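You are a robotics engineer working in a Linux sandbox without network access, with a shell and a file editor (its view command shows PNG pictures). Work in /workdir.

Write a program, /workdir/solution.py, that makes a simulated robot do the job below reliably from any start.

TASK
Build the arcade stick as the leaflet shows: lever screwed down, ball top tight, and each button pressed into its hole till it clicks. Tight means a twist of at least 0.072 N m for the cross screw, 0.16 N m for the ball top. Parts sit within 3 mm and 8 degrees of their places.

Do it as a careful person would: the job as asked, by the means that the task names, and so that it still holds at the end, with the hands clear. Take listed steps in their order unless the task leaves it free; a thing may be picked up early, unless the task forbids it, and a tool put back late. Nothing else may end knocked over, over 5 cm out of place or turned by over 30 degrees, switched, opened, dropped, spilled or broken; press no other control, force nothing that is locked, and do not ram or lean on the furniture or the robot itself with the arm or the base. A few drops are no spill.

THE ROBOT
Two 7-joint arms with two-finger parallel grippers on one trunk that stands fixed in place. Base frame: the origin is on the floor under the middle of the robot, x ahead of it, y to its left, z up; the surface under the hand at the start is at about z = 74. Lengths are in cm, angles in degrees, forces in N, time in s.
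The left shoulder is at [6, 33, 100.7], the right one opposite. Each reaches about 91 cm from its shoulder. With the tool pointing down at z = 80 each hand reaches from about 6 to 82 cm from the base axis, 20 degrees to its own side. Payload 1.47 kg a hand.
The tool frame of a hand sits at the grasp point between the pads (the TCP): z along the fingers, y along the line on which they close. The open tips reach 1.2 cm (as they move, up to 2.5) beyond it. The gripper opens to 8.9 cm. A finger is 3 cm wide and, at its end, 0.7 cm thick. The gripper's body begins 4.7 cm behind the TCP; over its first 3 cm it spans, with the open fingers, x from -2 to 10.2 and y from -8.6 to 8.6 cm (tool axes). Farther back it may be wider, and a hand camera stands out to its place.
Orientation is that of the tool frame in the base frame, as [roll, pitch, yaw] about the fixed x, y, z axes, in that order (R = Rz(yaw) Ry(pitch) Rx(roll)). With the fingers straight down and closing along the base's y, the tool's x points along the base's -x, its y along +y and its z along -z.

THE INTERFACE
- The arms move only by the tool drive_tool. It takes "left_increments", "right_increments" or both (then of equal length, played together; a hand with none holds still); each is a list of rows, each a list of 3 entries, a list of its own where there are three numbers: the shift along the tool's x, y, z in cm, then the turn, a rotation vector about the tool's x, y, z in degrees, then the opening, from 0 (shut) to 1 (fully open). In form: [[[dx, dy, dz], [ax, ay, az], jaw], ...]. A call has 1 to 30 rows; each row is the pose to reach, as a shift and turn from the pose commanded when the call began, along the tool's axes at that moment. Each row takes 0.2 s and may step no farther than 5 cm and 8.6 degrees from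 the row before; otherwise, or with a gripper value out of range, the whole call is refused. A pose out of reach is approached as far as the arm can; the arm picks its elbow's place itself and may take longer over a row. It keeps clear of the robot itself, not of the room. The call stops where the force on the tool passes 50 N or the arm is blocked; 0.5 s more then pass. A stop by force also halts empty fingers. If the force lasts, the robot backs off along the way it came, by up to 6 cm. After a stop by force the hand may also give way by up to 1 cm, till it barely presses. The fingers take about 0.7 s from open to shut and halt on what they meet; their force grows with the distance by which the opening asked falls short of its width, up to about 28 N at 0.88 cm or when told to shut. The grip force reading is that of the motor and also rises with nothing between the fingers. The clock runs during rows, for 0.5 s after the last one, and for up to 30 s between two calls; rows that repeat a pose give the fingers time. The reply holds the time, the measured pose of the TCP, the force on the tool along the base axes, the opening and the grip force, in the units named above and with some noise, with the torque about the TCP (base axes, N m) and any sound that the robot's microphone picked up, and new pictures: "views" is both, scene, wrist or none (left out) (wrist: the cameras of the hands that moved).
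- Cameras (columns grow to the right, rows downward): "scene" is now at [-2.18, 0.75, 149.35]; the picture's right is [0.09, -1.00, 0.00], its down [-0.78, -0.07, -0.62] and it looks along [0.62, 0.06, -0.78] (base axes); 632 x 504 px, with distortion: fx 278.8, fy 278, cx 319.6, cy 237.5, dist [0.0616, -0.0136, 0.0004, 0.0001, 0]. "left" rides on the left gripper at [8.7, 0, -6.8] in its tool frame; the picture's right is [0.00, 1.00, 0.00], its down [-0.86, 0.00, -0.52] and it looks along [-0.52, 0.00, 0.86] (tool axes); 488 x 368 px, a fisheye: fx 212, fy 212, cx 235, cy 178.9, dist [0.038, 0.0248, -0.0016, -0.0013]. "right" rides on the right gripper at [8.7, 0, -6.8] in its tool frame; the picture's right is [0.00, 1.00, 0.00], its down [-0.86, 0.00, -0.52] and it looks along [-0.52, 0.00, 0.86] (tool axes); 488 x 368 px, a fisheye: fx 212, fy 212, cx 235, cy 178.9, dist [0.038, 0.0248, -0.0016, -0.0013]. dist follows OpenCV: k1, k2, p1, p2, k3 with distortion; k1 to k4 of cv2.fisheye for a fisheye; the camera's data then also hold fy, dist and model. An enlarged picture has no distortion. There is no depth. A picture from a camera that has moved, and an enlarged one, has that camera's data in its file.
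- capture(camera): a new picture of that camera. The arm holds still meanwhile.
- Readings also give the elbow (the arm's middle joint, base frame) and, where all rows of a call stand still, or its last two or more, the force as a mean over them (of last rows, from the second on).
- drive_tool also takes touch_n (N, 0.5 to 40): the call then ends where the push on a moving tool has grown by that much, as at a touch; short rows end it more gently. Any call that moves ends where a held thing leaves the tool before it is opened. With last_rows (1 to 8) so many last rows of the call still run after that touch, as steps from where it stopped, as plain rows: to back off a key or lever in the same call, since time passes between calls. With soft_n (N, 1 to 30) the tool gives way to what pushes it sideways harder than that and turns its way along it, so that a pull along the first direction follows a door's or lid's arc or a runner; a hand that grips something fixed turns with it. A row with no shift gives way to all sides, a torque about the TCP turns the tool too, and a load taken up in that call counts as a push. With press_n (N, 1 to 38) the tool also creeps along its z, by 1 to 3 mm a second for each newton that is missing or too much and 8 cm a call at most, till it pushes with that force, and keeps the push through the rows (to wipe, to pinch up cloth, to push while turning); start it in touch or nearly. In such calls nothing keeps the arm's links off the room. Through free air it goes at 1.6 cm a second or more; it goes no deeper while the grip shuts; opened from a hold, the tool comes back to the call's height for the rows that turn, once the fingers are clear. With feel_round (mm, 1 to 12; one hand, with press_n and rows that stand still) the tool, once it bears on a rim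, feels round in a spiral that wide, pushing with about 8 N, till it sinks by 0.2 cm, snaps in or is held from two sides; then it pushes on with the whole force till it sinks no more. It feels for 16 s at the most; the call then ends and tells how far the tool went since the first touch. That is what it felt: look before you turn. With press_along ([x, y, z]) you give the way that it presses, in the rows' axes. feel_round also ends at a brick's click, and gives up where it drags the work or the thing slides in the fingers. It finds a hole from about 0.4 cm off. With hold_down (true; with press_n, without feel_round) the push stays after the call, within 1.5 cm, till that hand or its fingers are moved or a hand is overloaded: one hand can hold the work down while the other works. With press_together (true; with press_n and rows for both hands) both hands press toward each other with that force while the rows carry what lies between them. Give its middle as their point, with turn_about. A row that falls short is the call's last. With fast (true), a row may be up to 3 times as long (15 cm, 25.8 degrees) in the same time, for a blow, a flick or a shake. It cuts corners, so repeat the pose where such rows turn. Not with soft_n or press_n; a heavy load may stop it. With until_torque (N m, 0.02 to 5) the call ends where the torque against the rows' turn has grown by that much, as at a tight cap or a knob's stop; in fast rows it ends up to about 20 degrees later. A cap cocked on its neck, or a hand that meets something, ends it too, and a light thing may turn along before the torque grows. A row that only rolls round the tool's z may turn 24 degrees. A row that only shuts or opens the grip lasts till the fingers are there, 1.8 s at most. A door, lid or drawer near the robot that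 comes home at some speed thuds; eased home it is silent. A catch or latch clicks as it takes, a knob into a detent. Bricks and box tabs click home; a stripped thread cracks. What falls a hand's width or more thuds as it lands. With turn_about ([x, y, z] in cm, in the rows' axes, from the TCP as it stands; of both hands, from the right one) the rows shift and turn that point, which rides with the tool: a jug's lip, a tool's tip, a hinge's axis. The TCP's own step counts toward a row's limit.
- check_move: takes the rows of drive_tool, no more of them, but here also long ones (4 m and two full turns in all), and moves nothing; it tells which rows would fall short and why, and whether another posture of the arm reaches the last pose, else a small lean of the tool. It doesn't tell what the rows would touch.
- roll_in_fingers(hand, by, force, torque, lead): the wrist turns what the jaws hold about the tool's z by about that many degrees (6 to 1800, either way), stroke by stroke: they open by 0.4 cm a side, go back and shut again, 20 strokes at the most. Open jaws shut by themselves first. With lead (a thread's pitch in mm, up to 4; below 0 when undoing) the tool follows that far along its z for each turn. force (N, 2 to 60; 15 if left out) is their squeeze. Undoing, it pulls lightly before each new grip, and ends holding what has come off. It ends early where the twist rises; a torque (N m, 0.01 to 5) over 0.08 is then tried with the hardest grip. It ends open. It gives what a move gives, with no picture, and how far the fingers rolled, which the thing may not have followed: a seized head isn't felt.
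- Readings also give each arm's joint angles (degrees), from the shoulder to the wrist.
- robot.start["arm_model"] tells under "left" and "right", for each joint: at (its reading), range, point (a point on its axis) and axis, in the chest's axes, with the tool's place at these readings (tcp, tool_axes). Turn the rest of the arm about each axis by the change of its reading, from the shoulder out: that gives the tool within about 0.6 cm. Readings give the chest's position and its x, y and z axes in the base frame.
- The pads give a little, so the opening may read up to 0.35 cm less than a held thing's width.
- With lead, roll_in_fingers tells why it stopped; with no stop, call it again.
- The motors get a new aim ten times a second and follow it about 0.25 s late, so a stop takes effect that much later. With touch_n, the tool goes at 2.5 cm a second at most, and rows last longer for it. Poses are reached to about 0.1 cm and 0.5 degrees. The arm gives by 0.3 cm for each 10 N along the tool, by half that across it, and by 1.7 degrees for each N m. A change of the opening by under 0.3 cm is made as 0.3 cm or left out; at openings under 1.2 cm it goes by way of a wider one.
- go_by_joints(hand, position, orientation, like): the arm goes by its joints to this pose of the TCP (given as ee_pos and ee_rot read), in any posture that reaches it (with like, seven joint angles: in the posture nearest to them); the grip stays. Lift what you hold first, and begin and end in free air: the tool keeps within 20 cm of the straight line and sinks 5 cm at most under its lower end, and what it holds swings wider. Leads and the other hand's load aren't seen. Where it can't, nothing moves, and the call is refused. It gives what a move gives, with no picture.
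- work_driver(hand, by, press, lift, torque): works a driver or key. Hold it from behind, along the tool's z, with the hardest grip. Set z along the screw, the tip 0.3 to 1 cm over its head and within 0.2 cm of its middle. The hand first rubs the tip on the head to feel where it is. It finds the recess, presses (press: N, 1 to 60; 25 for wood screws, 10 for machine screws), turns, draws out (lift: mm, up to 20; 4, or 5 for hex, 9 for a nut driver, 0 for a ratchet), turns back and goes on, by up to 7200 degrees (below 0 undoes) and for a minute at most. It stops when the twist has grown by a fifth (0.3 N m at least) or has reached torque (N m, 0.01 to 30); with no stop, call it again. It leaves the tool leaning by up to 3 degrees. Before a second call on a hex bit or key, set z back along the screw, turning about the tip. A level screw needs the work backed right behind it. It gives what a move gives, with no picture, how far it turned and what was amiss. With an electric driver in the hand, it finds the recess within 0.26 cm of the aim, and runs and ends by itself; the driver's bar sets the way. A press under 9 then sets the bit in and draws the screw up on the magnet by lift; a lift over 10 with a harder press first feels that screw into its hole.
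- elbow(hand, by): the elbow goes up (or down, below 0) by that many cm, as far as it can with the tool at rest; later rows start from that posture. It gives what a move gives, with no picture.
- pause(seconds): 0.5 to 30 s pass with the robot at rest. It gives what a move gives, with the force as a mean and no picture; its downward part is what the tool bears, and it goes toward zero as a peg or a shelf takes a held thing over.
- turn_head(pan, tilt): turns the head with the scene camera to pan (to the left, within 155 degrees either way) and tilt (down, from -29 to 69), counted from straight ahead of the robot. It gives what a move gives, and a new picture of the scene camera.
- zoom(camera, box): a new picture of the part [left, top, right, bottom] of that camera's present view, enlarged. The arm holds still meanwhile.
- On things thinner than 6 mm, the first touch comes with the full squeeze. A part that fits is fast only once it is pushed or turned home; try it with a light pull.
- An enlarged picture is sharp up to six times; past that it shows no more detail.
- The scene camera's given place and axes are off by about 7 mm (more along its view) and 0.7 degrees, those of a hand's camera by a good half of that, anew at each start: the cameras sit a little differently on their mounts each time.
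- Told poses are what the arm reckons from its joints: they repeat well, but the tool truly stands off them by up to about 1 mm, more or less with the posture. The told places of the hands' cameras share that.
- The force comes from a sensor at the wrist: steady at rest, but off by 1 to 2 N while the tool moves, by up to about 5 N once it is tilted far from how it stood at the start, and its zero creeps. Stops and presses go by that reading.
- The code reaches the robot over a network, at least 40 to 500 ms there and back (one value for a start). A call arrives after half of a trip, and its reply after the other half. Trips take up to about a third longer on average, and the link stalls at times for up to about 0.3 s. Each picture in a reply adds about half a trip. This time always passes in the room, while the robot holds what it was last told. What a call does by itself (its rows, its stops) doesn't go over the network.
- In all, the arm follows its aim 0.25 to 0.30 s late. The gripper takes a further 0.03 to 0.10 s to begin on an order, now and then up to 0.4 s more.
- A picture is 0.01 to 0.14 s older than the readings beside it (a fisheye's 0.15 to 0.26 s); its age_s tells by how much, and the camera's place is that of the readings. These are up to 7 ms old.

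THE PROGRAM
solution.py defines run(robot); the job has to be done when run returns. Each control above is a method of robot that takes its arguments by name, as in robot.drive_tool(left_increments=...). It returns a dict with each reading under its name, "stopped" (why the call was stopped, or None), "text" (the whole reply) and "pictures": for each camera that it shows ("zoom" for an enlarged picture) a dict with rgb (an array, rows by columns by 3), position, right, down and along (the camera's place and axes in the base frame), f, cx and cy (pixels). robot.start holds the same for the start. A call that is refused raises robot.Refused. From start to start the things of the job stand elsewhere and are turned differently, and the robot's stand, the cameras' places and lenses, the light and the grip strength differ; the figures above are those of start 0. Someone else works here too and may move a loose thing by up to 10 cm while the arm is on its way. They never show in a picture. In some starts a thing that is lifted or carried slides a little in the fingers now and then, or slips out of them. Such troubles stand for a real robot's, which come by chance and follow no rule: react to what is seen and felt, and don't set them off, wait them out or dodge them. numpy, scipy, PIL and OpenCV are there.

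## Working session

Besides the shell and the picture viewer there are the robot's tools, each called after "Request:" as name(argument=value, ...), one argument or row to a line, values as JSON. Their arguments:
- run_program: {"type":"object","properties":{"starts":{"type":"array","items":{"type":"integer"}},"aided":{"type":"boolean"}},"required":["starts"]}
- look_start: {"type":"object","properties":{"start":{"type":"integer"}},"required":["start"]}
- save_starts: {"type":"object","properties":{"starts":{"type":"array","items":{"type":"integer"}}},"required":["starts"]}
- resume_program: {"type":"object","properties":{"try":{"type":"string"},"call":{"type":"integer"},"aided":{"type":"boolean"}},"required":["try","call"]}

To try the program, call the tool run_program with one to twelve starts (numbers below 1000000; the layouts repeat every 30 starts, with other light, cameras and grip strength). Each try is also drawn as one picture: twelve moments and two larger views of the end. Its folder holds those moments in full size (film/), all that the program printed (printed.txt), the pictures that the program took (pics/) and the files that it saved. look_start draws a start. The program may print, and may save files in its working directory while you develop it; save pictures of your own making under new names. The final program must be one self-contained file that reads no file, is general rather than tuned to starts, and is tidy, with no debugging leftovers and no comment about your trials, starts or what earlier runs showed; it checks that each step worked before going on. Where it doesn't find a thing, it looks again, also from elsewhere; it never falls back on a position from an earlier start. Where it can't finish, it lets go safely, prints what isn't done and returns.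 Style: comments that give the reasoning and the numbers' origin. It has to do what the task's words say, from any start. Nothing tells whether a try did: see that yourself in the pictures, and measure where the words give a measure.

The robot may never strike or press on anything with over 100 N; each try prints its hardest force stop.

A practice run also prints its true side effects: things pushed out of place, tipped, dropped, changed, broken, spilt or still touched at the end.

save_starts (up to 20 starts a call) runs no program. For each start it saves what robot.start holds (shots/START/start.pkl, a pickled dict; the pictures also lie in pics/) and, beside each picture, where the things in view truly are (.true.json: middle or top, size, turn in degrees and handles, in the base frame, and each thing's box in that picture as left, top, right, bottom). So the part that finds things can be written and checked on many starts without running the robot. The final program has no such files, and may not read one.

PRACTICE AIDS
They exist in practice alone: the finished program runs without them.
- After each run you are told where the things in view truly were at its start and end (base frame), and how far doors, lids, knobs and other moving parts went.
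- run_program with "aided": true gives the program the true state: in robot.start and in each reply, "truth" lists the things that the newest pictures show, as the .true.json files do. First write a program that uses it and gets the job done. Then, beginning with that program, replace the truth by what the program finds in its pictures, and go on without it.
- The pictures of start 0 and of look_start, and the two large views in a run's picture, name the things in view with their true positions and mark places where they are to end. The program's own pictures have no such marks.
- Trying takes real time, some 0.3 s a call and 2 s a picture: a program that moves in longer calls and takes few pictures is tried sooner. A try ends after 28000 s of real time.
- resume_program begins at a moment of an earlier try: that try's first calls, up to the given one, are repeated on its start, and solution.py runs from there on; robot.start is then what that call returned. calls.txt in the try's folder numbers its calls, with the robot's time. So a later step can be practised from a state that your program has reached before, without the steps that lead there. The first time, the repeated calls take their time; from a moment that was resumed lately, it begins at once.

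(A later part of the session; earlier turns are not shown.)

View /tmp/a.png

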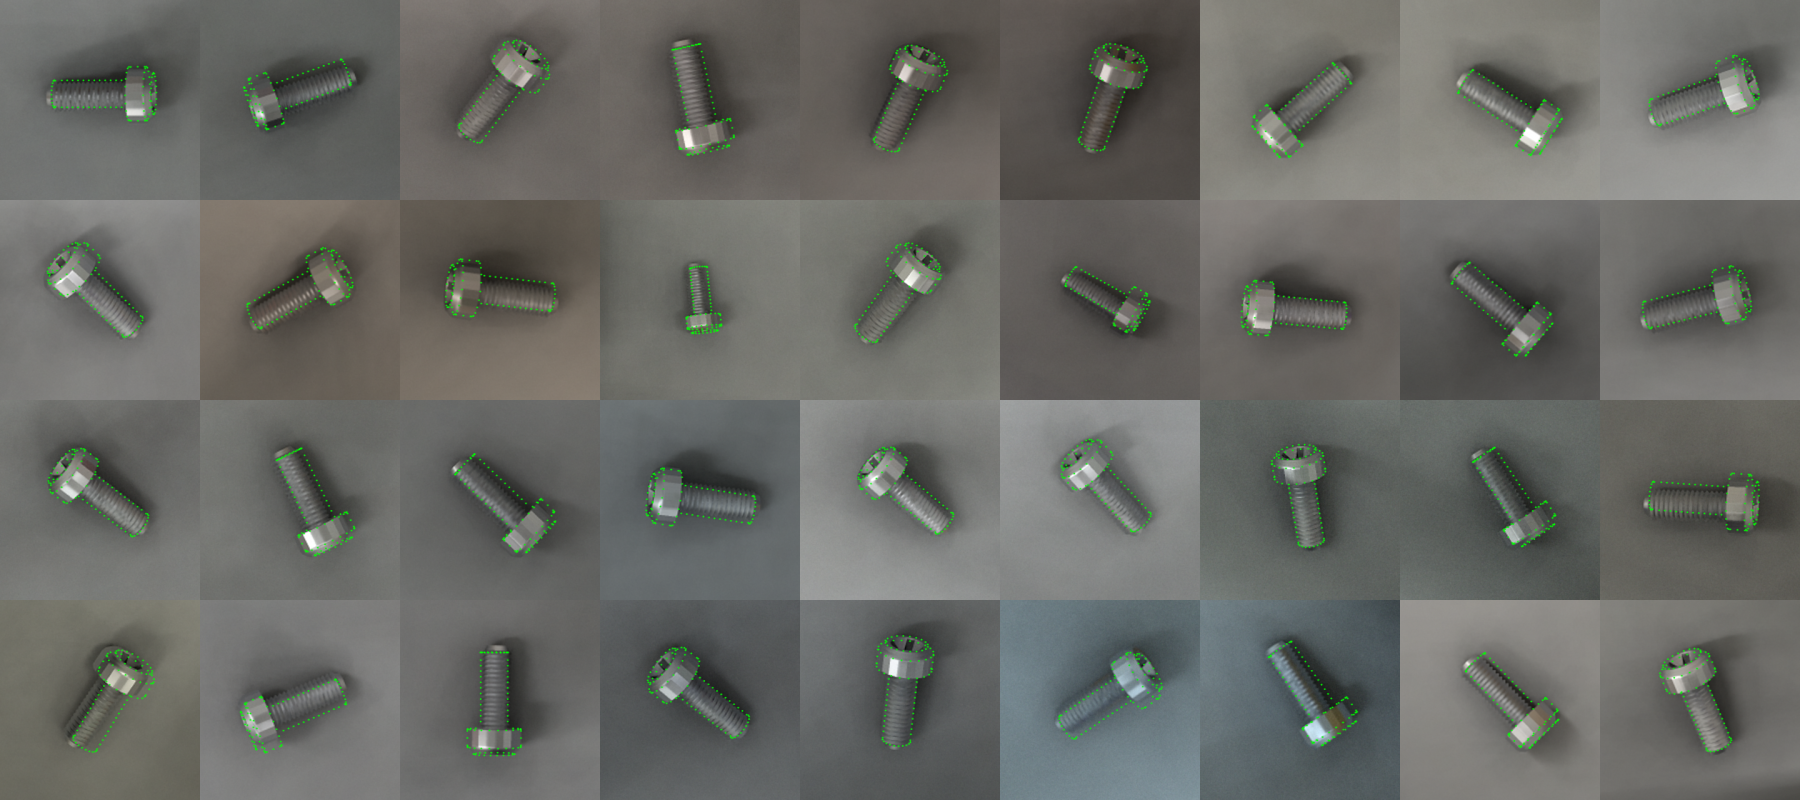

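```bash
cd /workdir/dev; ls -la; cat p1_core.py
```

```text
total 176
drwxr-xr-x 2 agent agent  4096 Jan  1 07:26 .
drwxr-xr-x 8 agent agent  4096 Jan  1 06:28 ..
-rw-r--r-- 1 agent agent  1016 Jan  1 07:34 _snip.py
-rw-r--r-- 1 agent agent  2147 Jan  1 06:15 base.py
-rwxr-xr-x 1 agent agent    68 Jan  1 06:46 blob.sh
-rw-r--r-- 1 agent agent   559 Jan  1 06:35 cal0.pkl
-rw-r--r-- 1 agent agent  1239 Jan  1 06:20 cam.py
-rw-r--r-- 1 agent agent  1242 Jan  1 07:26 ds.py
-rw-r--r-- 1 agent agent  1532 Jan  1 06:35 geo1.py
-rw-r--r-- 1 agent agent  2597 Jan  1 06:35 geo2.py
-rw-r--r-- 1 agent agent  2003 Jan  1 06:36 geo3.py
-rw-r--r-- 1 agent agent  1898 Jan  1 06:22 kin.py
-rw-r--r-- 1 agent agent   206 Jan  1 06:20 lay.py
-rw-r--r-- 1 agent agent  1324 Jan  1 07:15 lib.py
-rwxr-xr-x 1 agent agent   116 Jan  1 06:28 mk.sh
-rw-r--r-- 1 agent agent   806 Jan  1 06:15 mont.py
-rw-r--r-- 1 agent agent  1478 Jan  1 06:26 ov.py
-rw-r--r-- 1 agent agent   593 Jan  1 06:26 ov2.py
-rw-r--r-- 1 agent agent 20419 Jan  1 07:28 p1_core.py
-rw-r--r-- 1 agent agent 15796 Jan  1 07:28 p2_view.py
-rw-r--r-- 1 agent agent  7109 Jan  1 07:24 p3_parts.py
-rw-r--r-- 1 agent agent 11049 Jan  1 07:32 p4_find.py
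-rwxr-xr-x 1 agent agent   133 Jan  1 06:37 r.sh
-rw-r--r-- 1 agent agent  1357 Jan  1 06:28 t1.py
-rw-r--r-- 1 agent agent  2005 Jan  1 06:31 t2.py
-rw-r--r-- 1 agent agent  2764 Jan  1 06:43 t3.py
-rw-r--r-- 1 agent agent  1755 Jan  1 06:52 t4.py
-rw-r--r-- 1 agent agent  2442 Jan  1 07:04 t5.py
-rw-r--r-- 1 agent agent  2047 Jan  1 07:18 t6.py
-rw-r--r-- 1 agent agent  9612 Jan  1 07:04 t_blob.py
-rw-r--r-- 1 agent agent  3170 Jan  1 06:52 t_truth.py
-rw-r--r-- 1 agent agent  1042 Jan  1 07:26 test_find.py
"""Builds the arcade stick: lever, two screws, dust washer, ball top, eight buttons.

Lengths are in cm and angles in degrees, in the robot's base frame, unless said otherwise.
"""
import math

import cv2
import numpy as np
from scipy import ndimage, optimize
from scipy.spatial.transform import Rotation

TABLE = 74.0                    # height of the table top, from the robot's description
UP = np.array([0.0, 0.0, 1.0])
LEVEL = np.eye(3)[:2]           # the two level directions
FULL_OPEN = 8.88                # the opening that the gripper reads when told 1


class Failed(Exception):
    """A step did not work out; the text says which and how."""


# ---------------------------------------------------------------- geometry

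def turn(vector):
    """Rotation matrix (or matrices) of a rotation vector in degrees."""
    return Rotation.from_rotvec(np.array(vector, float), degrees=True).as_matrix()


def turn_of(matrix):
    """Rotation vector, in degrees, of a rotation matrix (or matrices)."""
    return Rotation.from_matrix(matrix).as_rotvec(degrees=True)


def heading(angle):
    """Level unit vector at this angle from the base's x."""
    return np.array([math.cos(math.radians(angle)), math.sin(math.radians(angle)), 0.0])


def bearing(vector):
    return math.degrees(math.atan2(vector[1], vector[0]))


def unit(vector):
    return vector / (np.linalg.norm(vector, axis=-1, keepdims=True) + 1e-12)


def level_gap(a, b):
    return math.hypot(a[0] - b[0], a[1] - b[1])


def at_height(point, z):
    return np.array([point[0], point[1], z], float)


def wrap(angle, period=360.0):
    return (angle + period / 2) % period - period / 2


def tool_axes(facing, lean=0.0):
    """Axes of a tool that points down with its camera toward `facing`.

    `lean` swings the fingertips toward `facing`, about the line on which the fingers close, so the
    pads stay upright and can still take an upright round thing.
    """
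    return turn(facing * UP) @ np.diag([1.0, -1.0, -1.0]) @ turn([0, lean, 0])


def tip_reach(width):
    """How far the fingertips lie beyond the TCP; measured by touching the table at these openings."""
    return float(np.interp(width, [0, 0.8, 2.2, 3.6, 5.3, 7.0, 8.9], [2.47, 2.52, 2.54, 2.49, 2.25, 1.87, 1.25]))


# ---------------------------------------------------------------- the room, as far as the arms must avoid it

class Block:
    """An upright prism from the table to `top`: a rectangle with rounded corners (or a circle)."""

    def __init__(self, centre, top, length=0.0, width=0.0, yaw=0.0, radius=0.0):
        self.centre, self.top, self.radius = at_height(centre, 0.0), top, radius
        self.half = np.array([length, width]) / 2
        self.axes = turn(yaw * UP)[:2, :2]

    def level_distance(self, points):
        beyond = np.abs((points[..., :2] - self.centre[:2]) @ self.axes) - self.half
        outside = np.hypot(np.maximum(beyond[..., 0], 0), np.maximum(beyond[..., 1], 0))
        return outside + np.minimum(beyond.max(-1), 0) - self.radius

    def distance(self, points):
        aside, above = self.level_distance(points), points[..., 2] - self.top
        return np.hypot(np.maximum(aside, 0), np.maximum(above, 0)) + np.minimum(np.maximum(aside, above), 0)


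class Room(dict):
    """The blocks that stand for each known thing, by the thing's name."""

    def blocks(self, skip=()):
        return [block for name, blocks in self.items() if name not in skip for block in blocks]

    def distance(self, points, skip=()):
        """Distance of each point from the table and from all things but those in `skip`."""
        flat = points.reshape(-1, 3)
        least = flat[:, 2] - TABLE if 'table' not in skip else np.full(len(flat), 99.0)
        for block in self.blocks(skip):
            near = flat[:, 2] < block.top + 10      # 10 cm exceeds any sphere's radius with its margin
            least[near] = np.minimum(least[near], block.distance(flat[near]))
        return least.reshape(points.shape[:-1])

    def free_radius(self, point, skip=()):
        return min(float(block.level_distance(np.asarray(point))) for block in self.blocks(skip))


# ---------------------------------------------------------------- the arm

# Spheres round the links, matched to the arm's outline in head camera pictures: the joint that
# carries the sphere (from 0), its place from the shoulder with all joints at zero (y outward), its
# radius. The radii include 1 cm for what that match may have missed.
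ARM_SPHERES = np.array([
    (2, 0, 0, 12, 7), (2, 0, 0, 20, 7), (2, 3, -1, 27, 7), (3, 5.25, -1, 29.3, 7), (3, 5.25, 7, 29.3, 7),
    (3, 0, 8, 34, 6.5), (3, -2.5, 4, 39, 6.5), (3, -2.5, 0, 45, 6), (4, -2.5, 0, 51, 6), (4, -2.5, 5, 57, 5.5),
    (4, -2.5, 5, 63.5, 5.5), (5, -2.5, -1, 63.5, 6), (5, -10.1, 0, 63.5, 6), (5, -10.1, 0, 70, 5.2)])


def hand_spheres(width):
    """Spheres (x, y, z, radius in the tool frame) round a hand whose fingers stand `width` apart."""
    tip = tip_reach(width)
    spheres = [(0, -3, -6.9, 2.4), (0, 0, -6.9, 2.4), (0, 3, -6.9, 2.4),       # body
               (0, -2, -11, 3.5), (0, 2, -11, 3.5), (0, 0, -15, 4.2),
               (-3.9, 0, -9.4, 1.9), (-3.9, 0, -12, 1.9),                       # counterweight
               (9.2, 0, -7.2, 2.4), (6.3, 0, -10.5, 1.2)]                       # camera and its stalk
    for side in (-1, 1):
        pad = width / 2
        spheres += [(x, side * (pad + 0.35), tip - back, 0.37)
                    for x in (-1.15, -0.4, 0.4, 1.15) for back in (0.37, 1.2)]
        spheres += [(x, side * (pad + 0.5), tip - back, 0.7) for x in (-0.8, 0.8) for back in (2.2, 3.6)]
        spheres += [(0, side * (pad + 0.7), tip - 1.5, 0.6), (0, side * (pad + 0.8), tip - 5.4, 1.5),
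                    (0, side * (pad + 2.9), tip - 7.2, 1.5)]                    # rib and knuckles
    return np.array(spheres)


class Arm:
    """Kinematics of one arm, from the model that the robot gives. Works on many postures at once."""

    def __init__(self, model, chest):
        self.low, self.high = np.array(model['range']).T
        axes, shift, points, directions = np.eye(3), np.zeros(3), [], []
        for point, axis, reading in zip(model['point'], model['axis'], model['at']):
            point, axis = np.array(point), unit(np.array(axis))
            points.append(axes @ point + shift + chest)
            directions.append(axes @ axis)
            back = turn(-reading * axis)
            shift, axes = shift + axes @ (point - back @ point), axes @ back
        self.points, self.directions = np.array(points), np.array(directions)
        self.tcp = axes @ model['tcp'] + shift + chest
        self.tool = Rotation.from_matrix(axes @ np.array(model['tool_axes']).T).as_matrix()
        self.shoulder = self.points[0]
        self.side = np.sign(self.shoulder[1])       # the arms mirror each other
        self.cross = np.array([np.cross(np.eye(3), axis) for axis in self.directions])

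    def links(self, joints):
        angles = np.radians(np.atleast_2d(joints))[:, :, None, None]
        steps = np.eye(3) + np.sin(angles) * self.cross + (1 - np.cos(angles)) * (self.cross @ self.cross)
        axes, shifts = np.empty_like(steps), np.empty(steps.shape[:3])
        rotation, shift = np.broadcast_to(np.eye(3), steps[:, 0].shape), 0.0
        for j, point in enumerate(self.points):
            shift = shift + (rotation @ (point - steps[:, j] @ point)[..., None])[..., 0]
            rotation = rotation @ steps[:, j]
            axes[:, j], shifts[:, j] = rotation, shift
        return axes, shifts

    def solve(self, joints, position, axes, rounds):
        """Least joint motion to these tool poses, which is how the robot itself follows rows.

        Returns the postures and how far each falls short (a radian counts as 20 cm).
        """
        joints = np.array(np.atleast_2d(joints), float)
        for done in range(rounds + 1):
            rotations, shifts = self.links(joints)
            tcp = rotations[:, 6] @ self.tcp + shifts[:, 6]
            now = rotations[:, 6] @ self.tool
            error = np.hstack([position - tcp, 20 * np.radians(turn_of(axes @ now.transpose(0, 2, 1)))])
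            if done == rounds:
                return joints, np.linalg.norm(error, axis=1)
            spin = np.einsum('njab,jb->nja', rotations, self.directions)
            pivot = np.einsum('njab,jb->nja', rotations, self.points) + shifts
            jacobian = np.concatenate([np.cross(spin, tcp[:, None] - pivot), 20 * spin], 2)
            pull = np.linalg.solve(jacobian.transpose(0, 2, 1) @ jacobian + 0.5 * np.eye(6), error[..., None])
            step = np.degrees(jacobian @ pull)[..., 0]
            step *= np.minimum(1, 15 / (np.abs(step).max(1, keepdims=True) + 1e-9))
            joints = np.clip(joints + step, self.low, self.high)

    def polar(self, position, axes, last_joint=0.0):
        """A pose as (azimuth, radius, height, tilt about two level axes, yaw), seen from the shoulder.

        The yaw is the camera's side, from straight outward; it is unwound so as to match the last
        joint, which is at its ends when the camera faces the shoulder.
        """
        azimuth = bearing(position - self.shoulder)
        local = turn(-azimuth * UP) @ axes
        swing = np.cross(-UP, local[:, 2])
        tilt = unit(swing) * math.degrees(math.atan2(np.linalg.norm(swing), -local[2, 2]))
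        yaw, expected = bearing((turn(-tilt) @ local)[:, 0]), self.side * last_joint
        return np.array([azimuth, level_gap(position, self.shoulder), position[2], tilt[0], tilt[1],
                         expected + wrap(yaw - expected)])

    def poses(self, polar):
        """Positions and axes of an array of polar poses."""
        flat = polar.reshape(-1, 6)
        round_shoulder = turn(flat[:, :1] * UP)
        position = self.shoulder * [1, 1, 0] + round_shoulder[:, :, 0] * flat[:, 1:2] + flat[:, 2:3] * UP
        axes = round_shoulder @ turn(np.c_[flat[:, 3:5], np.zeros(len(flat))]) @ turn(flat[:, 5:] * UP)
        shape = polar.shape[:-1]
        return position.reshape(*shape, 3), (axes @ tool_axes(0)).reshape(*shape, 3, 3)

    def upright_postures(self, position, axes):
        """Postures with the elbow up that reach these poses, and how far each falls short."""
        polar = np.array([self.polar(p, a) for p, a in zip(position, axes)])
        seed = np.tile([0.0, 15, 0, 95, 0, 70, 0], (len(polar), 1))
        seed[:, 0], seed[:, 6] = -self.side * polar[:, 0], self.side * polar[:, 5]
        return self.solve(seed, position, axes, 25)

    def strained(self, joints):
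        """True where a joint is within 4 degrees of its end, or the arm nearly straight (J4 near 23)."""
        return ((joints < self.low + 4) | (joints > self.high - 4)).any(-1) | (joints[..., 3] < 38)

    def spheres(self, joints, on_tool):
        """Centres and radii of the arm's spheres, followed by those of `on_tool`."""
        rotations, shifts = self.links(joints)
        link = np.r_[ARM_SPHERES[:, 0].astype(int), np.full(len(on_tool), 6)]
        at_zero = np.vstack([self.shoulder + ARM_SPHERES[:, 1:4] * [1, self.side, 1],
                             self.tcp + on_tool[:, :3] @ self.tool.T])
        centres = np.einsum('nsab,sb->nsa', rotations[:, link], at_zero) + shifts[:, link]
        return centres, np.r_[ARM_SPHERES[:, 4], on_tool[:, 3]]


# ---------------------------------------------------------------- moving a hand

NOTHING = np.zeros((0, 4))
TRAVEL_MARGIN = 1.5     # room kept round the hand on its way; things are mapped to about 0.7 cm


class Hand:
    """One arm with its gripper: plans clear paths and drives them."""

    def __init__(self, robot, name, room):
        self.robot, self.name, self.room = robot, name, room
        self.arm = Arm(robot.start['arm_model'][name], np.array(robot.start['chest position']))
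        self.opening = FULL_OPEN    # the opening last asked for
        self.load = NOTHING         # spheres round what is held, in the tool frame
        self.read(robot.start)

    def read(self, reply):
        def value(key):
            return np.array(reply[f'{self.name}_{key}'], float)
        self.reply, self.position, self.joints = reply, value('ee_pos'), value('joint angles')
        self.axes = Rotation.from_euler('xyz', value('ee_rot'), degrees=True).as_matrix()
        self.width, self.force, self.torque = float(value('width')), value('force'), value('wrist_torque')
        return reply

    def to_base(self, point):
        return self.position + self.axes @ point

    def to_tool(self, point):
        return (point - self.position) @ self.axes

    # ---- driving

    def rows(self, positions, axes):
        """Rows through these poses. They count from the measured pose, so errors don't add up."""
        jaw = float(np.clip(self.opening / FULL_OPEN, 0, 1))
        return [[self.to_tool(p).tolist(), turn_of(self.axes.T @ a).tolist(), jaw] for p, a in zip(positions, axes)]

    def drive(self, positions, axes, **options):
        """Drives through the poses, 30 rows to a call. Returns why it stopped, or None."""
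        for first in range(0, len(positions), 30):
            rows = self.rows(positions[first:first + 30], axes[first:first + 30])
            if self.read(self.robot.drive_tool(**{self.name + '_increments': rows}, **options))['stopped']:
                return self.reply['stopped']
        return None

    def line(self, position, axes=None, step=2.0, about=np.zeros(3)):
        """Poses on the straight way from here; the tool point `about` goes straight while the tool turns."""
        axes = self.axes if axes is None else axes
        start, end, spin = self.to_base(about), position + axes @ about, turn_of(self.axes.T @ axes)
        count = max(1, math.ceil(np.linalg.norm(end - start) / step), math.ceil(np.linalg.norm(spin) / 7))
        share = np.arange(1, count + 1)[:, None] / count
        turned = self.axes @ turn(share * spin)
        return start + share * (end - start) - turned @ about, turned

    def move(self, position, axes=None, step=2.0, about=np.zeros(3), **options):
        return self.drive(*self.line(position, axes, step, about), **options)

    def shift(self, by, **options):
        return self.move(self.position + by, **options)

    def hold(self, rows=3, **options):
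        return self.drive([self.position] * rows, [self.axes] * rows, **options)

    def set_opening(self, width):
        self.opening = width
        self.hold(4)
        return self.width

    # ---- planning

    def clearance(self, joints, width, skip=(), load=None):
        """Least distance between the room and the arm, hand and load, for each posture."""
        on_tool = np.vstack([hand_spheres(width), self.load if load is None else load])
        centres, radii = self.arm.spheres(joints, on_tool)
        return (self.room.distance(centres, skip) - radii).min(1)

    def rate(self, positions, axes, width, skip=(), load=None):
        """Clearance at each pose with the elbow up; minus infinity where the arm can't get there."""
        joints, short = self.arm.upright_postures(positions, axes)
        clear = self.clearance(joints, width, skip, load)
        return np.where((short < 0.05) & ~self.arm.strained(joints), clear, -np.inf)

    def rehearse(self, positions, axes):
        """Postures along several paths (path, pose, ...) from here, and which paths can be followed."""
        joints, along = np.tile(self.joints, (len(positions), 1)), []
        able = np.ones(len(positions), bool)
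        for k in range(positions.shape[1]):
            joints, short = self.arm.solve(joints, positions[:, k], axes[:, k], 2)
            able &= (short < 0.3) & ((joints > self.arm.low + 1) & (joints < self.arm.high - 1)).all(1)
            along.append(joints)
        return np.stack(along, 1), able & ~self.arm.strained(joints)

    def routes(self, goal):
        """Ways to a polar pose: straight, or up, round the shoulder and down, at several heights."""
        here = self.arm.polar(self.position, self.axes, self.joints[6])
        yield np.linspace(here, goal, 6)
        for height in (84, 88, 93, 98, 104, 110):
            if height < max(here[2], goal[2]) - 5:
                continue
            for furthest in (80, 60, 48, 36):
                if furthest < 80 and furthest > max(here[1], goal[1]):
                    continue
                corners = np.array([here, here, here, goal, goal, goal])
                corners[2:4, 2] = np.maximum(corners[2:4, 2], height)
                corners[2:4, 1] = np.minimum(corners[2:4, 1], furthest)
                for end, inner in ((1, 2), (4, 3)):
                    # Leave and arrive upright for as long as the arm reaches that high.
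                    rise = 99 if corners[end, 1] < 62 else 5
                    corners[end, 2] = min(corners[inner, 2], corners[end, 2] + rise)
                yield corners

    @staticmethod
    def sample(corners):
        """Polar poses along the corners, no farther apart than one row may step."""
        poses = []
        for a, b in zip(corners[:-1], corners[1:]):
            change = np.abs(b - a)
            shift = math.hypot(math.radians(change[0]) * max(a[1], b[1]), change[1], change[2])
            spin = abs(b[0] - a[0] + b[5] - a[5]) + math.hypot(change[3], change[4])
            spin += change[0] * math.radians(max(math.hypot(a[3], a[4]), math.hypot(b[3], b[4])))
            count = math.ceil(max(shift / 3.5, spin / 7.5) - 1e-6)
            poses += [a + (b - a) * k / count for k in range(1, count + 1)]
        return np.array(poses or [corners[-1]])

    def plan(self, position, axes, skip=()):
        """The shortest clear path to a pose, as positions and axes; None if there is none."""
        posture = self.arm.upright_postures(position[None], axes[None])[0][0]
        paths = sorted(map(self.sample, self.routes(self.arm.polar(position, axes, posture[6]))), key=len)
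        longest = len(paths[-1])
        positions, turned = self.arm.poses(np.array([np.pad(p, ((0, longest - len(p)), (0, 0)), 'edge') for p in paths]))
        joints, able = self.rehearse(positions, turned)
        width = self.width if len(self.load) else self.opening
        at_start = self.clearance(self.joints, width, skip)[0]
        for k in np.flatnonzero(able):
            count = len(paths[k])
            steps = np.vstack([self.joints, joints[k, :count]])
            halves = np.linspace(0, count, 2 * count + 1)
            clear = self.clearance(np.array([np.interp(halves, range(count + 1), q) for q in steps.T]).T, width, skip)
            # The full margin can't be had right at the ends, which lie close to the work.
            asked = np.minimum.reduce([np.full(len(halves), TRAVEL_MARGIN), at_start - 0.3 + 0.2 * halves,
                                       max(clear[-1], 0.2) - 0.1 + 0.2 * (count - halves)])
            if (clear >= asked).all():
                return positions[k, :count], turned[k, :count]
        return None

    def travel(self, position, axes, skip=()):
        """Goes to a pose by a clear path, if need be by way of the rest pose. False if there is no way."""
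        path = self.plan(position, axes, skip)
        if path is None and self.rest():
            path = self.plan(position, axes, skip)
        if path is None:
            return False
        if self.drive(*path):
            self.shift(3 * UP)
            raise Failed(f'the {self.name} hand met something on its way')
        return True

    def rest(self):
        """Goes high up beside the table's middle, out of the other arm's and the head camera's way.

        Rows let the elbow wander, so there it is set upright again.
        """
        position = self.arm.shoulder + 26 * heading(32 * self.arm.side)
        position[2] = 108
        axes = tool_axes(32 * self.arm.side)
        if np.linalg.norm(position - self.position) > 2:
            path = self.plan(position, axes)
            if path is None or self.drive(*path):
                return False
        like = self.arm.upright_postures(position[None], axes[None])[0][0]
        if np.abs(like - self.joints).max() > 12:
            self.read(self.robot.go_by_joints(
                hand=self.name, position=position.tolist(), like=like.tolist(),
                orientation=Rotation.from_matrix(axes).as_euler('xyz', degrees=True).tolist()))
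        return True
```

```bash
cd /workdir/dev; cat p2_view.py
```

```text
# ---------------------------------------------------------------- pictures

class View:
    """An enlarged picture (these have no distortion), with its camera's true place.

    `error` is how the camera sits on its mount: a turn and a shift along the camera's told axes.
    """

    def __init__(self, picture, error):
        self.rgb = picture['rgb'].astype(np.float32)
        self.told_eye = np.array(picture['position'], float)
        told = np.array([picture['right'], picture['down'], picture['along']], float).T
        self.told_axes = Rotation.from_matrix(told).as_matrix()
        self.f, self.centre = picture['f'], np.array([picture['cx'], picture['cy']])
        self.correct(error)

    def correct(self, error):
        self.axes = self.told_axes @ turn(error[:3])
        self.eye = self.told_eye + self.told_axes @ error[3:]

    def project(self, points):
        local = (points - self.eye) @ self.axes
        return self.centre + self.f * local[..., :2] / np.maximum(local[..., 2:], 1e-3)

    def rays(self, pixels):
        flat = (np.asarray(pixels, float) - self.centre) / self.f
        return unit(np.concatenate([flat, np.ones_like(flat[..., :1])], -1) @ self.axes.T)

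    def on_plane(self, pixels, z):
        rays = self.rays(pixels)
        return self.eye + rays * (z - self.eye[2]) / np.minimum(rays[..., 2:], -1e-3)

    def scale(self, point):
        """Pixels per cm at a point."""
        return self.f / ((point - self.eye) @ self.axes[:, 2])

    def shows(self, pixels, border=2):
        size = np.array(self.rgb.shape[1::-1])
        return ((pixels >= border) & (pixels <= size - 1 - border)).all(-1)

    def colours(self, pixels, image=None):
        """The picture's values at these pixels (an array of any shape), interpolated."""
        image = self.rgb if image is None else image
        grid = pixels.astype(np.float32).reshape(-1, *pixels.shape[-2:])
        values = cv2.remap(image, grid[..., 0], grid[..., 1], cv2.INTER_LINEAR, borderMode=cv2.BORDER_REPLICATE)
        return values.reshape(*pixels.shape[:-1], *image.shape[2:])


class Camera:
    """Takes enlarged pictures of places in the room."""

    def __init__(self, robot, name, hand=None):
        self.robot, self.name, self.hand = robot, name, hand
        self.error = np.zeros(6)
        self.lens = robot.start['pictures'][name]
        self.place = self.lens['position'], np.array([self.lens[k] for k in ('right', 'down', 'along')]).T
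        if hand:
            self.mount = hand.to_tool(self.place[0]), hand.axes.T @ self.place[1]

    def pixels(self, points):
        """Where points lie in the whole, distorted picture."""
        eye, axes = (self.hand.to_base(self.mount[0]), self.hand.axes @ self.mount[1]) if self.hand else self.place
        x, y, z = ((points - eye - axes @ self.error[3:]) @ axes @ turn(self.error[:3])).T
        k, off_axis = self.lens['dist'], np.hypot(x, y) + 1e-9
        if self.lens['model'] == 'fisheye':
            angle = np.arctan2(off_axis, z)
            radius = angle * (1 + sum(k[i] * angle ** (2 * i + 2) for i in range(4)))
        else:
            radius = off_axis / z
            radius = radius * (1 + k[0] * radius ** 2 + k[1] * radius ** 4)
        return np.c_[self.lens['cx'] + self.lens['f'] * radius * x / off_axis,
                     self.lens['cy'] + self.lens['fy'] * radius * y / off_axis]

    def look(self, point, radius):
        """A picture that takes in `radius` round a point."""
        if self.hand:
            # Hand pictures are up to 0.26 s old, so the arm has to have been still for that long.
            self.hand.read(self.robot.pause(seconds=0.5))
        middle, *rim = self.pixels(np.vstack([point, point + radius * np.eye(3)]))
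        size = np.array(self.lens['rgb'].shape[1::-1])
        half = np.clip(np.linalg.norm(rim - middle, axis=1).max(), 28, 130)      # 28 px: six times enlarged
        middle = np.clip(middle, half, size - half)
        reply = self.robot.zoom(camera=self.name, box=np.r_[middle - half, middle + half].tolist())
        view = View(reply['pictures']['zoom'], self.error)
        view.tool = self.hand and (self.hand.position, self.hand.axes, self.hand.width)
        return view


# ---------------------------------------------------------------- fitting outlines to pictures

def circle(centre, radius, axes=np.eye(3), count=36):
    """Points of a circle about the z of `axes`, each with its tangent: an array (count, 2, 3)."""
    angles = (np.arange(count) + 0.5) * 2 * np.pi / count
    out = np.c_[np.cos(angles), np.sin(angles)] @ axes[:, :2].T
    return np.stack([centre + radius * out, np.cross(axes[:, 2], out)], 1)


def segment(start, end, count):
    """Points of a straight edge with their tangents, keeping off the corners."""
    share = np.linspace(0.1, 0.9, count)[:, None]
    return np.stack([start + share * (end - start), np.tile(unit(end - start), (count, 1))], 1)


def rectangle(centre, length, width, axes, count):
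    corners = centre + (np.array([(1, -1), (1, 1), (-1, 1), (-1, -1), (1, -1)]) * [length / 2, width / 2]) @ axes[:, :2].T
    return np.vstack([segment(a, b, count) for a, b in zip(corners[:-1], corners[1:])])


def edge_normals(view, outline):
    """Pixels of an outline, and the normals that point out of it (seen from above, if it is level)."""
    pixels = view.project(outline[:, 0])
    along = unit(view.project(outline[:, 0] + 0.01 * outline[:, 1]) - pixels)
    return pixels, np.c_[-along[:, 1], along[:, 0]]


def find_edges(view, outline, reach, rising=0):
    """For each point of an outline, the picture's best edge within `reach` pixels across it.

    `rising` is 1 where the picture must get lighter along the normal, -1 darker, 0 if either may be.
    Returns the edges' pixels, the normals, and the edges' strengths (grey levels per pixel).
    """
    pixels, normals = edge_normals(view, outline)
    reach = int(math.ceil(reach))
    across = np.arange(-reach - 4, reach + 5)
    spots = pixels[:, None] + across[:, None] * normals[:, None]
    along = normals[:, None, ::-1] * [1.5, -1.5]
    profile = np.mean([view.colours(spots + k * along) for k in (-1, 0, 1)], 0)
    slope = ndimage.gaussian_filter1d(profile, 1.2, axis=1, order=1, mode='nearest')
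    rising = np.broadcast_to(rising, len(outline))[:, None]
    strength = np.where(rising == 0, np.sqrt((slope ** 2).mean(2)), rising * slope.mean(2))
    peak = (strength >= np.roll(strength, 1, 1)) & (strength > np.roll(strength, -1, 1)) & (np.abs(across) <= reach)
    # The root keeps a strong edge nearby from outbidding a fair one in the right place.
    merit = np.where(peak, np.sqrt(np.maximum(strength, 0)) * np.exp(-(across / (reach + 1.0)) ** 2), 0)
    best, rows = np.clip(merit.argmax(1), 1, len(across) - 2), np.arange(len(outline))
    before, at, after = (strength[rows, best + k] for k in (-1, 0, 1))
    offset = across[best] + np.clip((after - before) / (4 * at - 2 * before - 2 * after + 1e-6), -1, 1)
    found = pixels + offset[:, None] * normals
    return found, normals, np.where((merit.max(1) > 0) & view.shows(found, 4), at, 0)


EDGE_FLOOR = 1.2    # grey levels per pixel; the grain of the pictures stays under this


def fit(views, shape, guess, spread, reaches):
    """Moves a shape's parameters till its outline lies on the edges in the views.

    shape(parameters, view) gives the outline; with details=True also which of its points can be seen
    and how the picture changes across them. `spread` is how far each parameter may lie from the
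    guess, `reaches` how far (in cm) edges are sought in each round. Returns the parameters and the
    share of the visible outline that lies within a pixel and a half of an edge.
    """
    guess, spread = np.array(guess, float), np.array(spread, float)
    now = guess.copy()
    for reach in (*reaches, None):
        targets, visible = [], 0
        for view in views:
            outline, seen, rising = shape(now, view, details=True)
            seen = seen & view.shows(view.project(outline[:, 0]), 5)
            pixels = 2 if reach is None else max(2.5, reach * view.scale(outline[:, 0].mean(0)))
            found, normals, strength = find_edges(view, outline, pixels, rising)
            keep = seen & (strength > EDGE_FLOOR)
            visible += seen.sum()
            targets.append((view, keep, found[keep], normals[keep], np.minimum(1, strength[keep] / 4),
                            np.full(keep.sum(), max(0.7, pixels / 4))))

        def misses(parameters):
            return np.concatenate([((view.project(shape(parameters, view)[keep, 0]) - found) * normals).sum(1)
                                   for view, keep, found, normals, _, _ in targets])

        if reach is None:
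            return now, float((np.abs(misses(now)) < 1.5).sum() / max(visible, 1))
        trust, usual = (np.concatenate([target[k] for target in targets]) for k in (4, 5))
        miss = misses(now)
        slopes = np.array([(misses(now + step) - miss) / 1e-3 for step in np.diag(spread * 1e-3)]).T
        change = np.zeros(len(now))
        for _ in range(6):
            # Neighbouring points share their errors, so four of them count as one.
            weight = trust / usual ** 2 / (1 + ((miss + slopes @ change) / usual) ** 2) / 4
            change = -np.linalg.solve((slopes.T * weight) @ slopes + np.eye(len(now)),
                                      (slopes.T * weight) @ miss + (now - guess) / spread)
        now = now + change * spread


def meets_box(starts, rays, low, high):
    """Which rays, from their starts on, pass through an axis-aligned box."""
    ends = (np.array([low, high], float)[:, None] - starts) / np.where(np.abs(rays) < 1e-9, 1e-9, rays)
    return np.maximum(ends.min(0).max(1), 0) < ends.max(0).min(1)


def meets_cylinder(starts, rays, bottom, top, radius):
    """Which rays, from their starts on, pass through a cylinder about z."""
    ends = (np.array([[bottom], [top]]) - starts[:, 2]) / np.where(np.abs(rays[:, 2]) < 1e-9, 1e-9, rays[:, 2])
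    speed = (rays[:, :2] ** 2).sum(1) + 1e-12
    nearest = -(starts[:, :2] * rays[:, :2]).sum(1) / speed
    inside = nearest ** 2 - ((starts[:, :2] ** 2).sum(1) - radius ** 2) / speed
    half = np.sqrt(np.maximum(inside, 0))
    return (inside > 0) & (np.maximum(np.maximum(ends.min(0), nearest - half), 0) < np.minimum(ends.max(0), nearest + half))


def behind_hand(view, points):
    """Which points the camera's own fingers and gripper hide."""
    if not view.tool:
        return np.zeros(len(points), bool)
    position, axes, width = view.tool
    starts, rays = (points - position) @ axes, (view.eye - points) @ axes
    pad, tip = width / 2, tip_reach(width)
    hidden = meets_box(starts, rays, (-2.3, -5.3, -20), (2.3, 5.3, -4.5))
    for side in ([1, 1, 1], [1, -1, 1]):
        for low, high in (((-1.6, pad - 0.03, tip - 4.6), (1.6, pad + 0.8, tip + 0.1)),           # pad
                          ((-0.9, pad, tip - 5.5), (0.9, pad + 1.35, tip - 0.75)),                # rib
                          ((-1.8, pad - 0.25, tip - 10), (1.8, pad + 4.5, tip - 4.4))):           # knuckles
            hidden |= meets_box(starts * side, rays * side, low, high)
    return hidden


class Solid:
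    """A part made of cylinders about its z (bottom, top, radius) and boxes (low, high corner).

    `rims` (height, radius) and the cylinders' sides make its outline, along with any `lines`.
    """

    def __init__(self, cylinders=(), rims=(), boxes=(), lines=np.zeros((0, 2, 3)), rising=0):
        self.cylinders, self.boxes, self.rising = cylinders, boxes, rising
        self.lines = np.vstack([lines] + [circle(z * UP, r, count=int(np.clip(30 * r, 20, 40))) for z, r in rims])

    def outline(self, origin, axes, view, details=False):
        eye = (view.eye - origin) @ axes
        lines = [self.lines]
        for bottom, top, radius in self.cylinders:
            aside = math.degrees(math.acos(min(1, radius / (math.hypot(eye[0], eye[1]) + 1e-9))))
            for side in (-aside, aside):
                foot = radius * heading(bearing(eye) + side)
                lines.append(segment(foot + bottom * UP, foot + top * UP, int(np.clip(5 * (top - bottom) / radius, 2, 12))))
        local = np.vstack(lines)
        outline = local @ axes.T
        outline[:, 0] += origin
        if not details:
            return outline
        starts, slack = local[:, 0], 0.015      # so that no face hides its own edges
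        hidden = behind_hand(view, outline[:, 0])
        for bottom, top, radius in self.cylinders:
            hidden |= meets_cylinder(starts, eye - starts, bottom + slack, top - slack, radius - slack)
        for low, high in self.boxes:
            hidden |= meets_box(starts, eye - starts, np.add(low, slack), np.subtract(high, slack))
        return outline, ~hidden, self.rising


EDGE_WAYS = 12


def edge_maps(rgb, blur):
    """For each of twelve directions, how clearly the picture has an edge across it (0 to 1)."""
    # Logarithms make an edge count as much in the shade as in the light.
    smooth = cv2.GaussianBlur(np.log(rgb + 25), (0, 0), blur)
    dx, dy = (cv2.Sobel(smooth, cv2.CV_32F, *order, ksize=3) * (blur + 1) / 8 for order in ((1, 0), (0, 1)))
    xx, xy, yy = (dx * dx).mean(2), (dx * dy).mean(2), (dy * dy).mean(2)
    slopes = [np.sqrt(np.maximum(c * c * xx + 2 * c * s * xy + s * s * yy, 0))
              for c, s, _ in (heading(180 * k / EDGE_WAYS).tolist() for k in range(EDGE_WAYS))]
    # The slope along the edge counts against it, so that mere clutter scores low.
    return np.array([np.maximum(slope - 1.5 * along, 0) / (slope + 0.03)
                     for slope, along in zip(slopes, np.roll(slopes, EDGE_WAYS // 2, 0))])


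def search(view, solid, poses, span, grain, directions=LEVEL):
    """Tries a solid in each pose (origin, axes), shifted by up to `span` along two directions.

    Returns (score, origin, axes) for each pose, best first. `grain` is the shifts' step in cm.
    """
    scale = view.scale(poses[0][0])
    maps = np.pad(edge_maps(view.rgb, max(1.0, 0.8 * grain * scale)), ((0, 0), (1, 1), (1, 1)))
    steps = np.arange(-round(span / grain), round(span / grain) + 1) * grain
    shifts = np.stack(np.meshgrid(steps, steps), -1).reshape(-1, 2)
    found = []
    for origin, axes in poses:
        outline, seen, _ = solid.outline(origin, axes, view, details=True)
        if seen.sum() < 12:
            continue
        pixels, normals = edge_normals(view, outline[seen])
        way = np.round(np.arctan2(normals[:, 1], normals[:, 0]) * EDGE_WAYS / np.pi).astype(int) % EDGE_WAYS
        moves = np.array([(view.project(outline[seen, 0] + 0.1 * d) - pixels) / 0.1 for d in directions])
        spots = (pixels + np.tensordot(shifts, moves, 1) + 1.5).astype(np.int32)
        scores = maps[way, spots[..., 1].clip(0, maps.shape[1] - 1), spots[..., 0].clip(0, maps.shape[2] - 1)].mean(1)
        found.append((float(scores.max()), origin + shifts[scores.argmax()] @ directions, axes))
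    return sorted(found, key=lambda item: -item[0])


def settle(views, solid, origin, axes, shifts, turns, reaches):
    """Fits a solid's pose. It may move by about each of `shifts` and turn by about each of `turns`.

    Returns the origin, the axes and the share of the outline that was found.
    """
    shifts, turns = np.reshape(shifts, (-1, 3)), np.reshape(turns, (-1, 3))

    def pose(amounts):
        return origin + amounts[:len(shifts)] @ shifts, turn(amounts[len(shifts):] @ turns) @ axes

    count = len(shifts) + len(turns)
    amounts, share = fit(views, lambda amounts, view, details=False: solid.outline(*pose(amounts), view, details),
                         np.zeros(count), np.ones(count), reaches)
    return (*pose(amounts), share)
```

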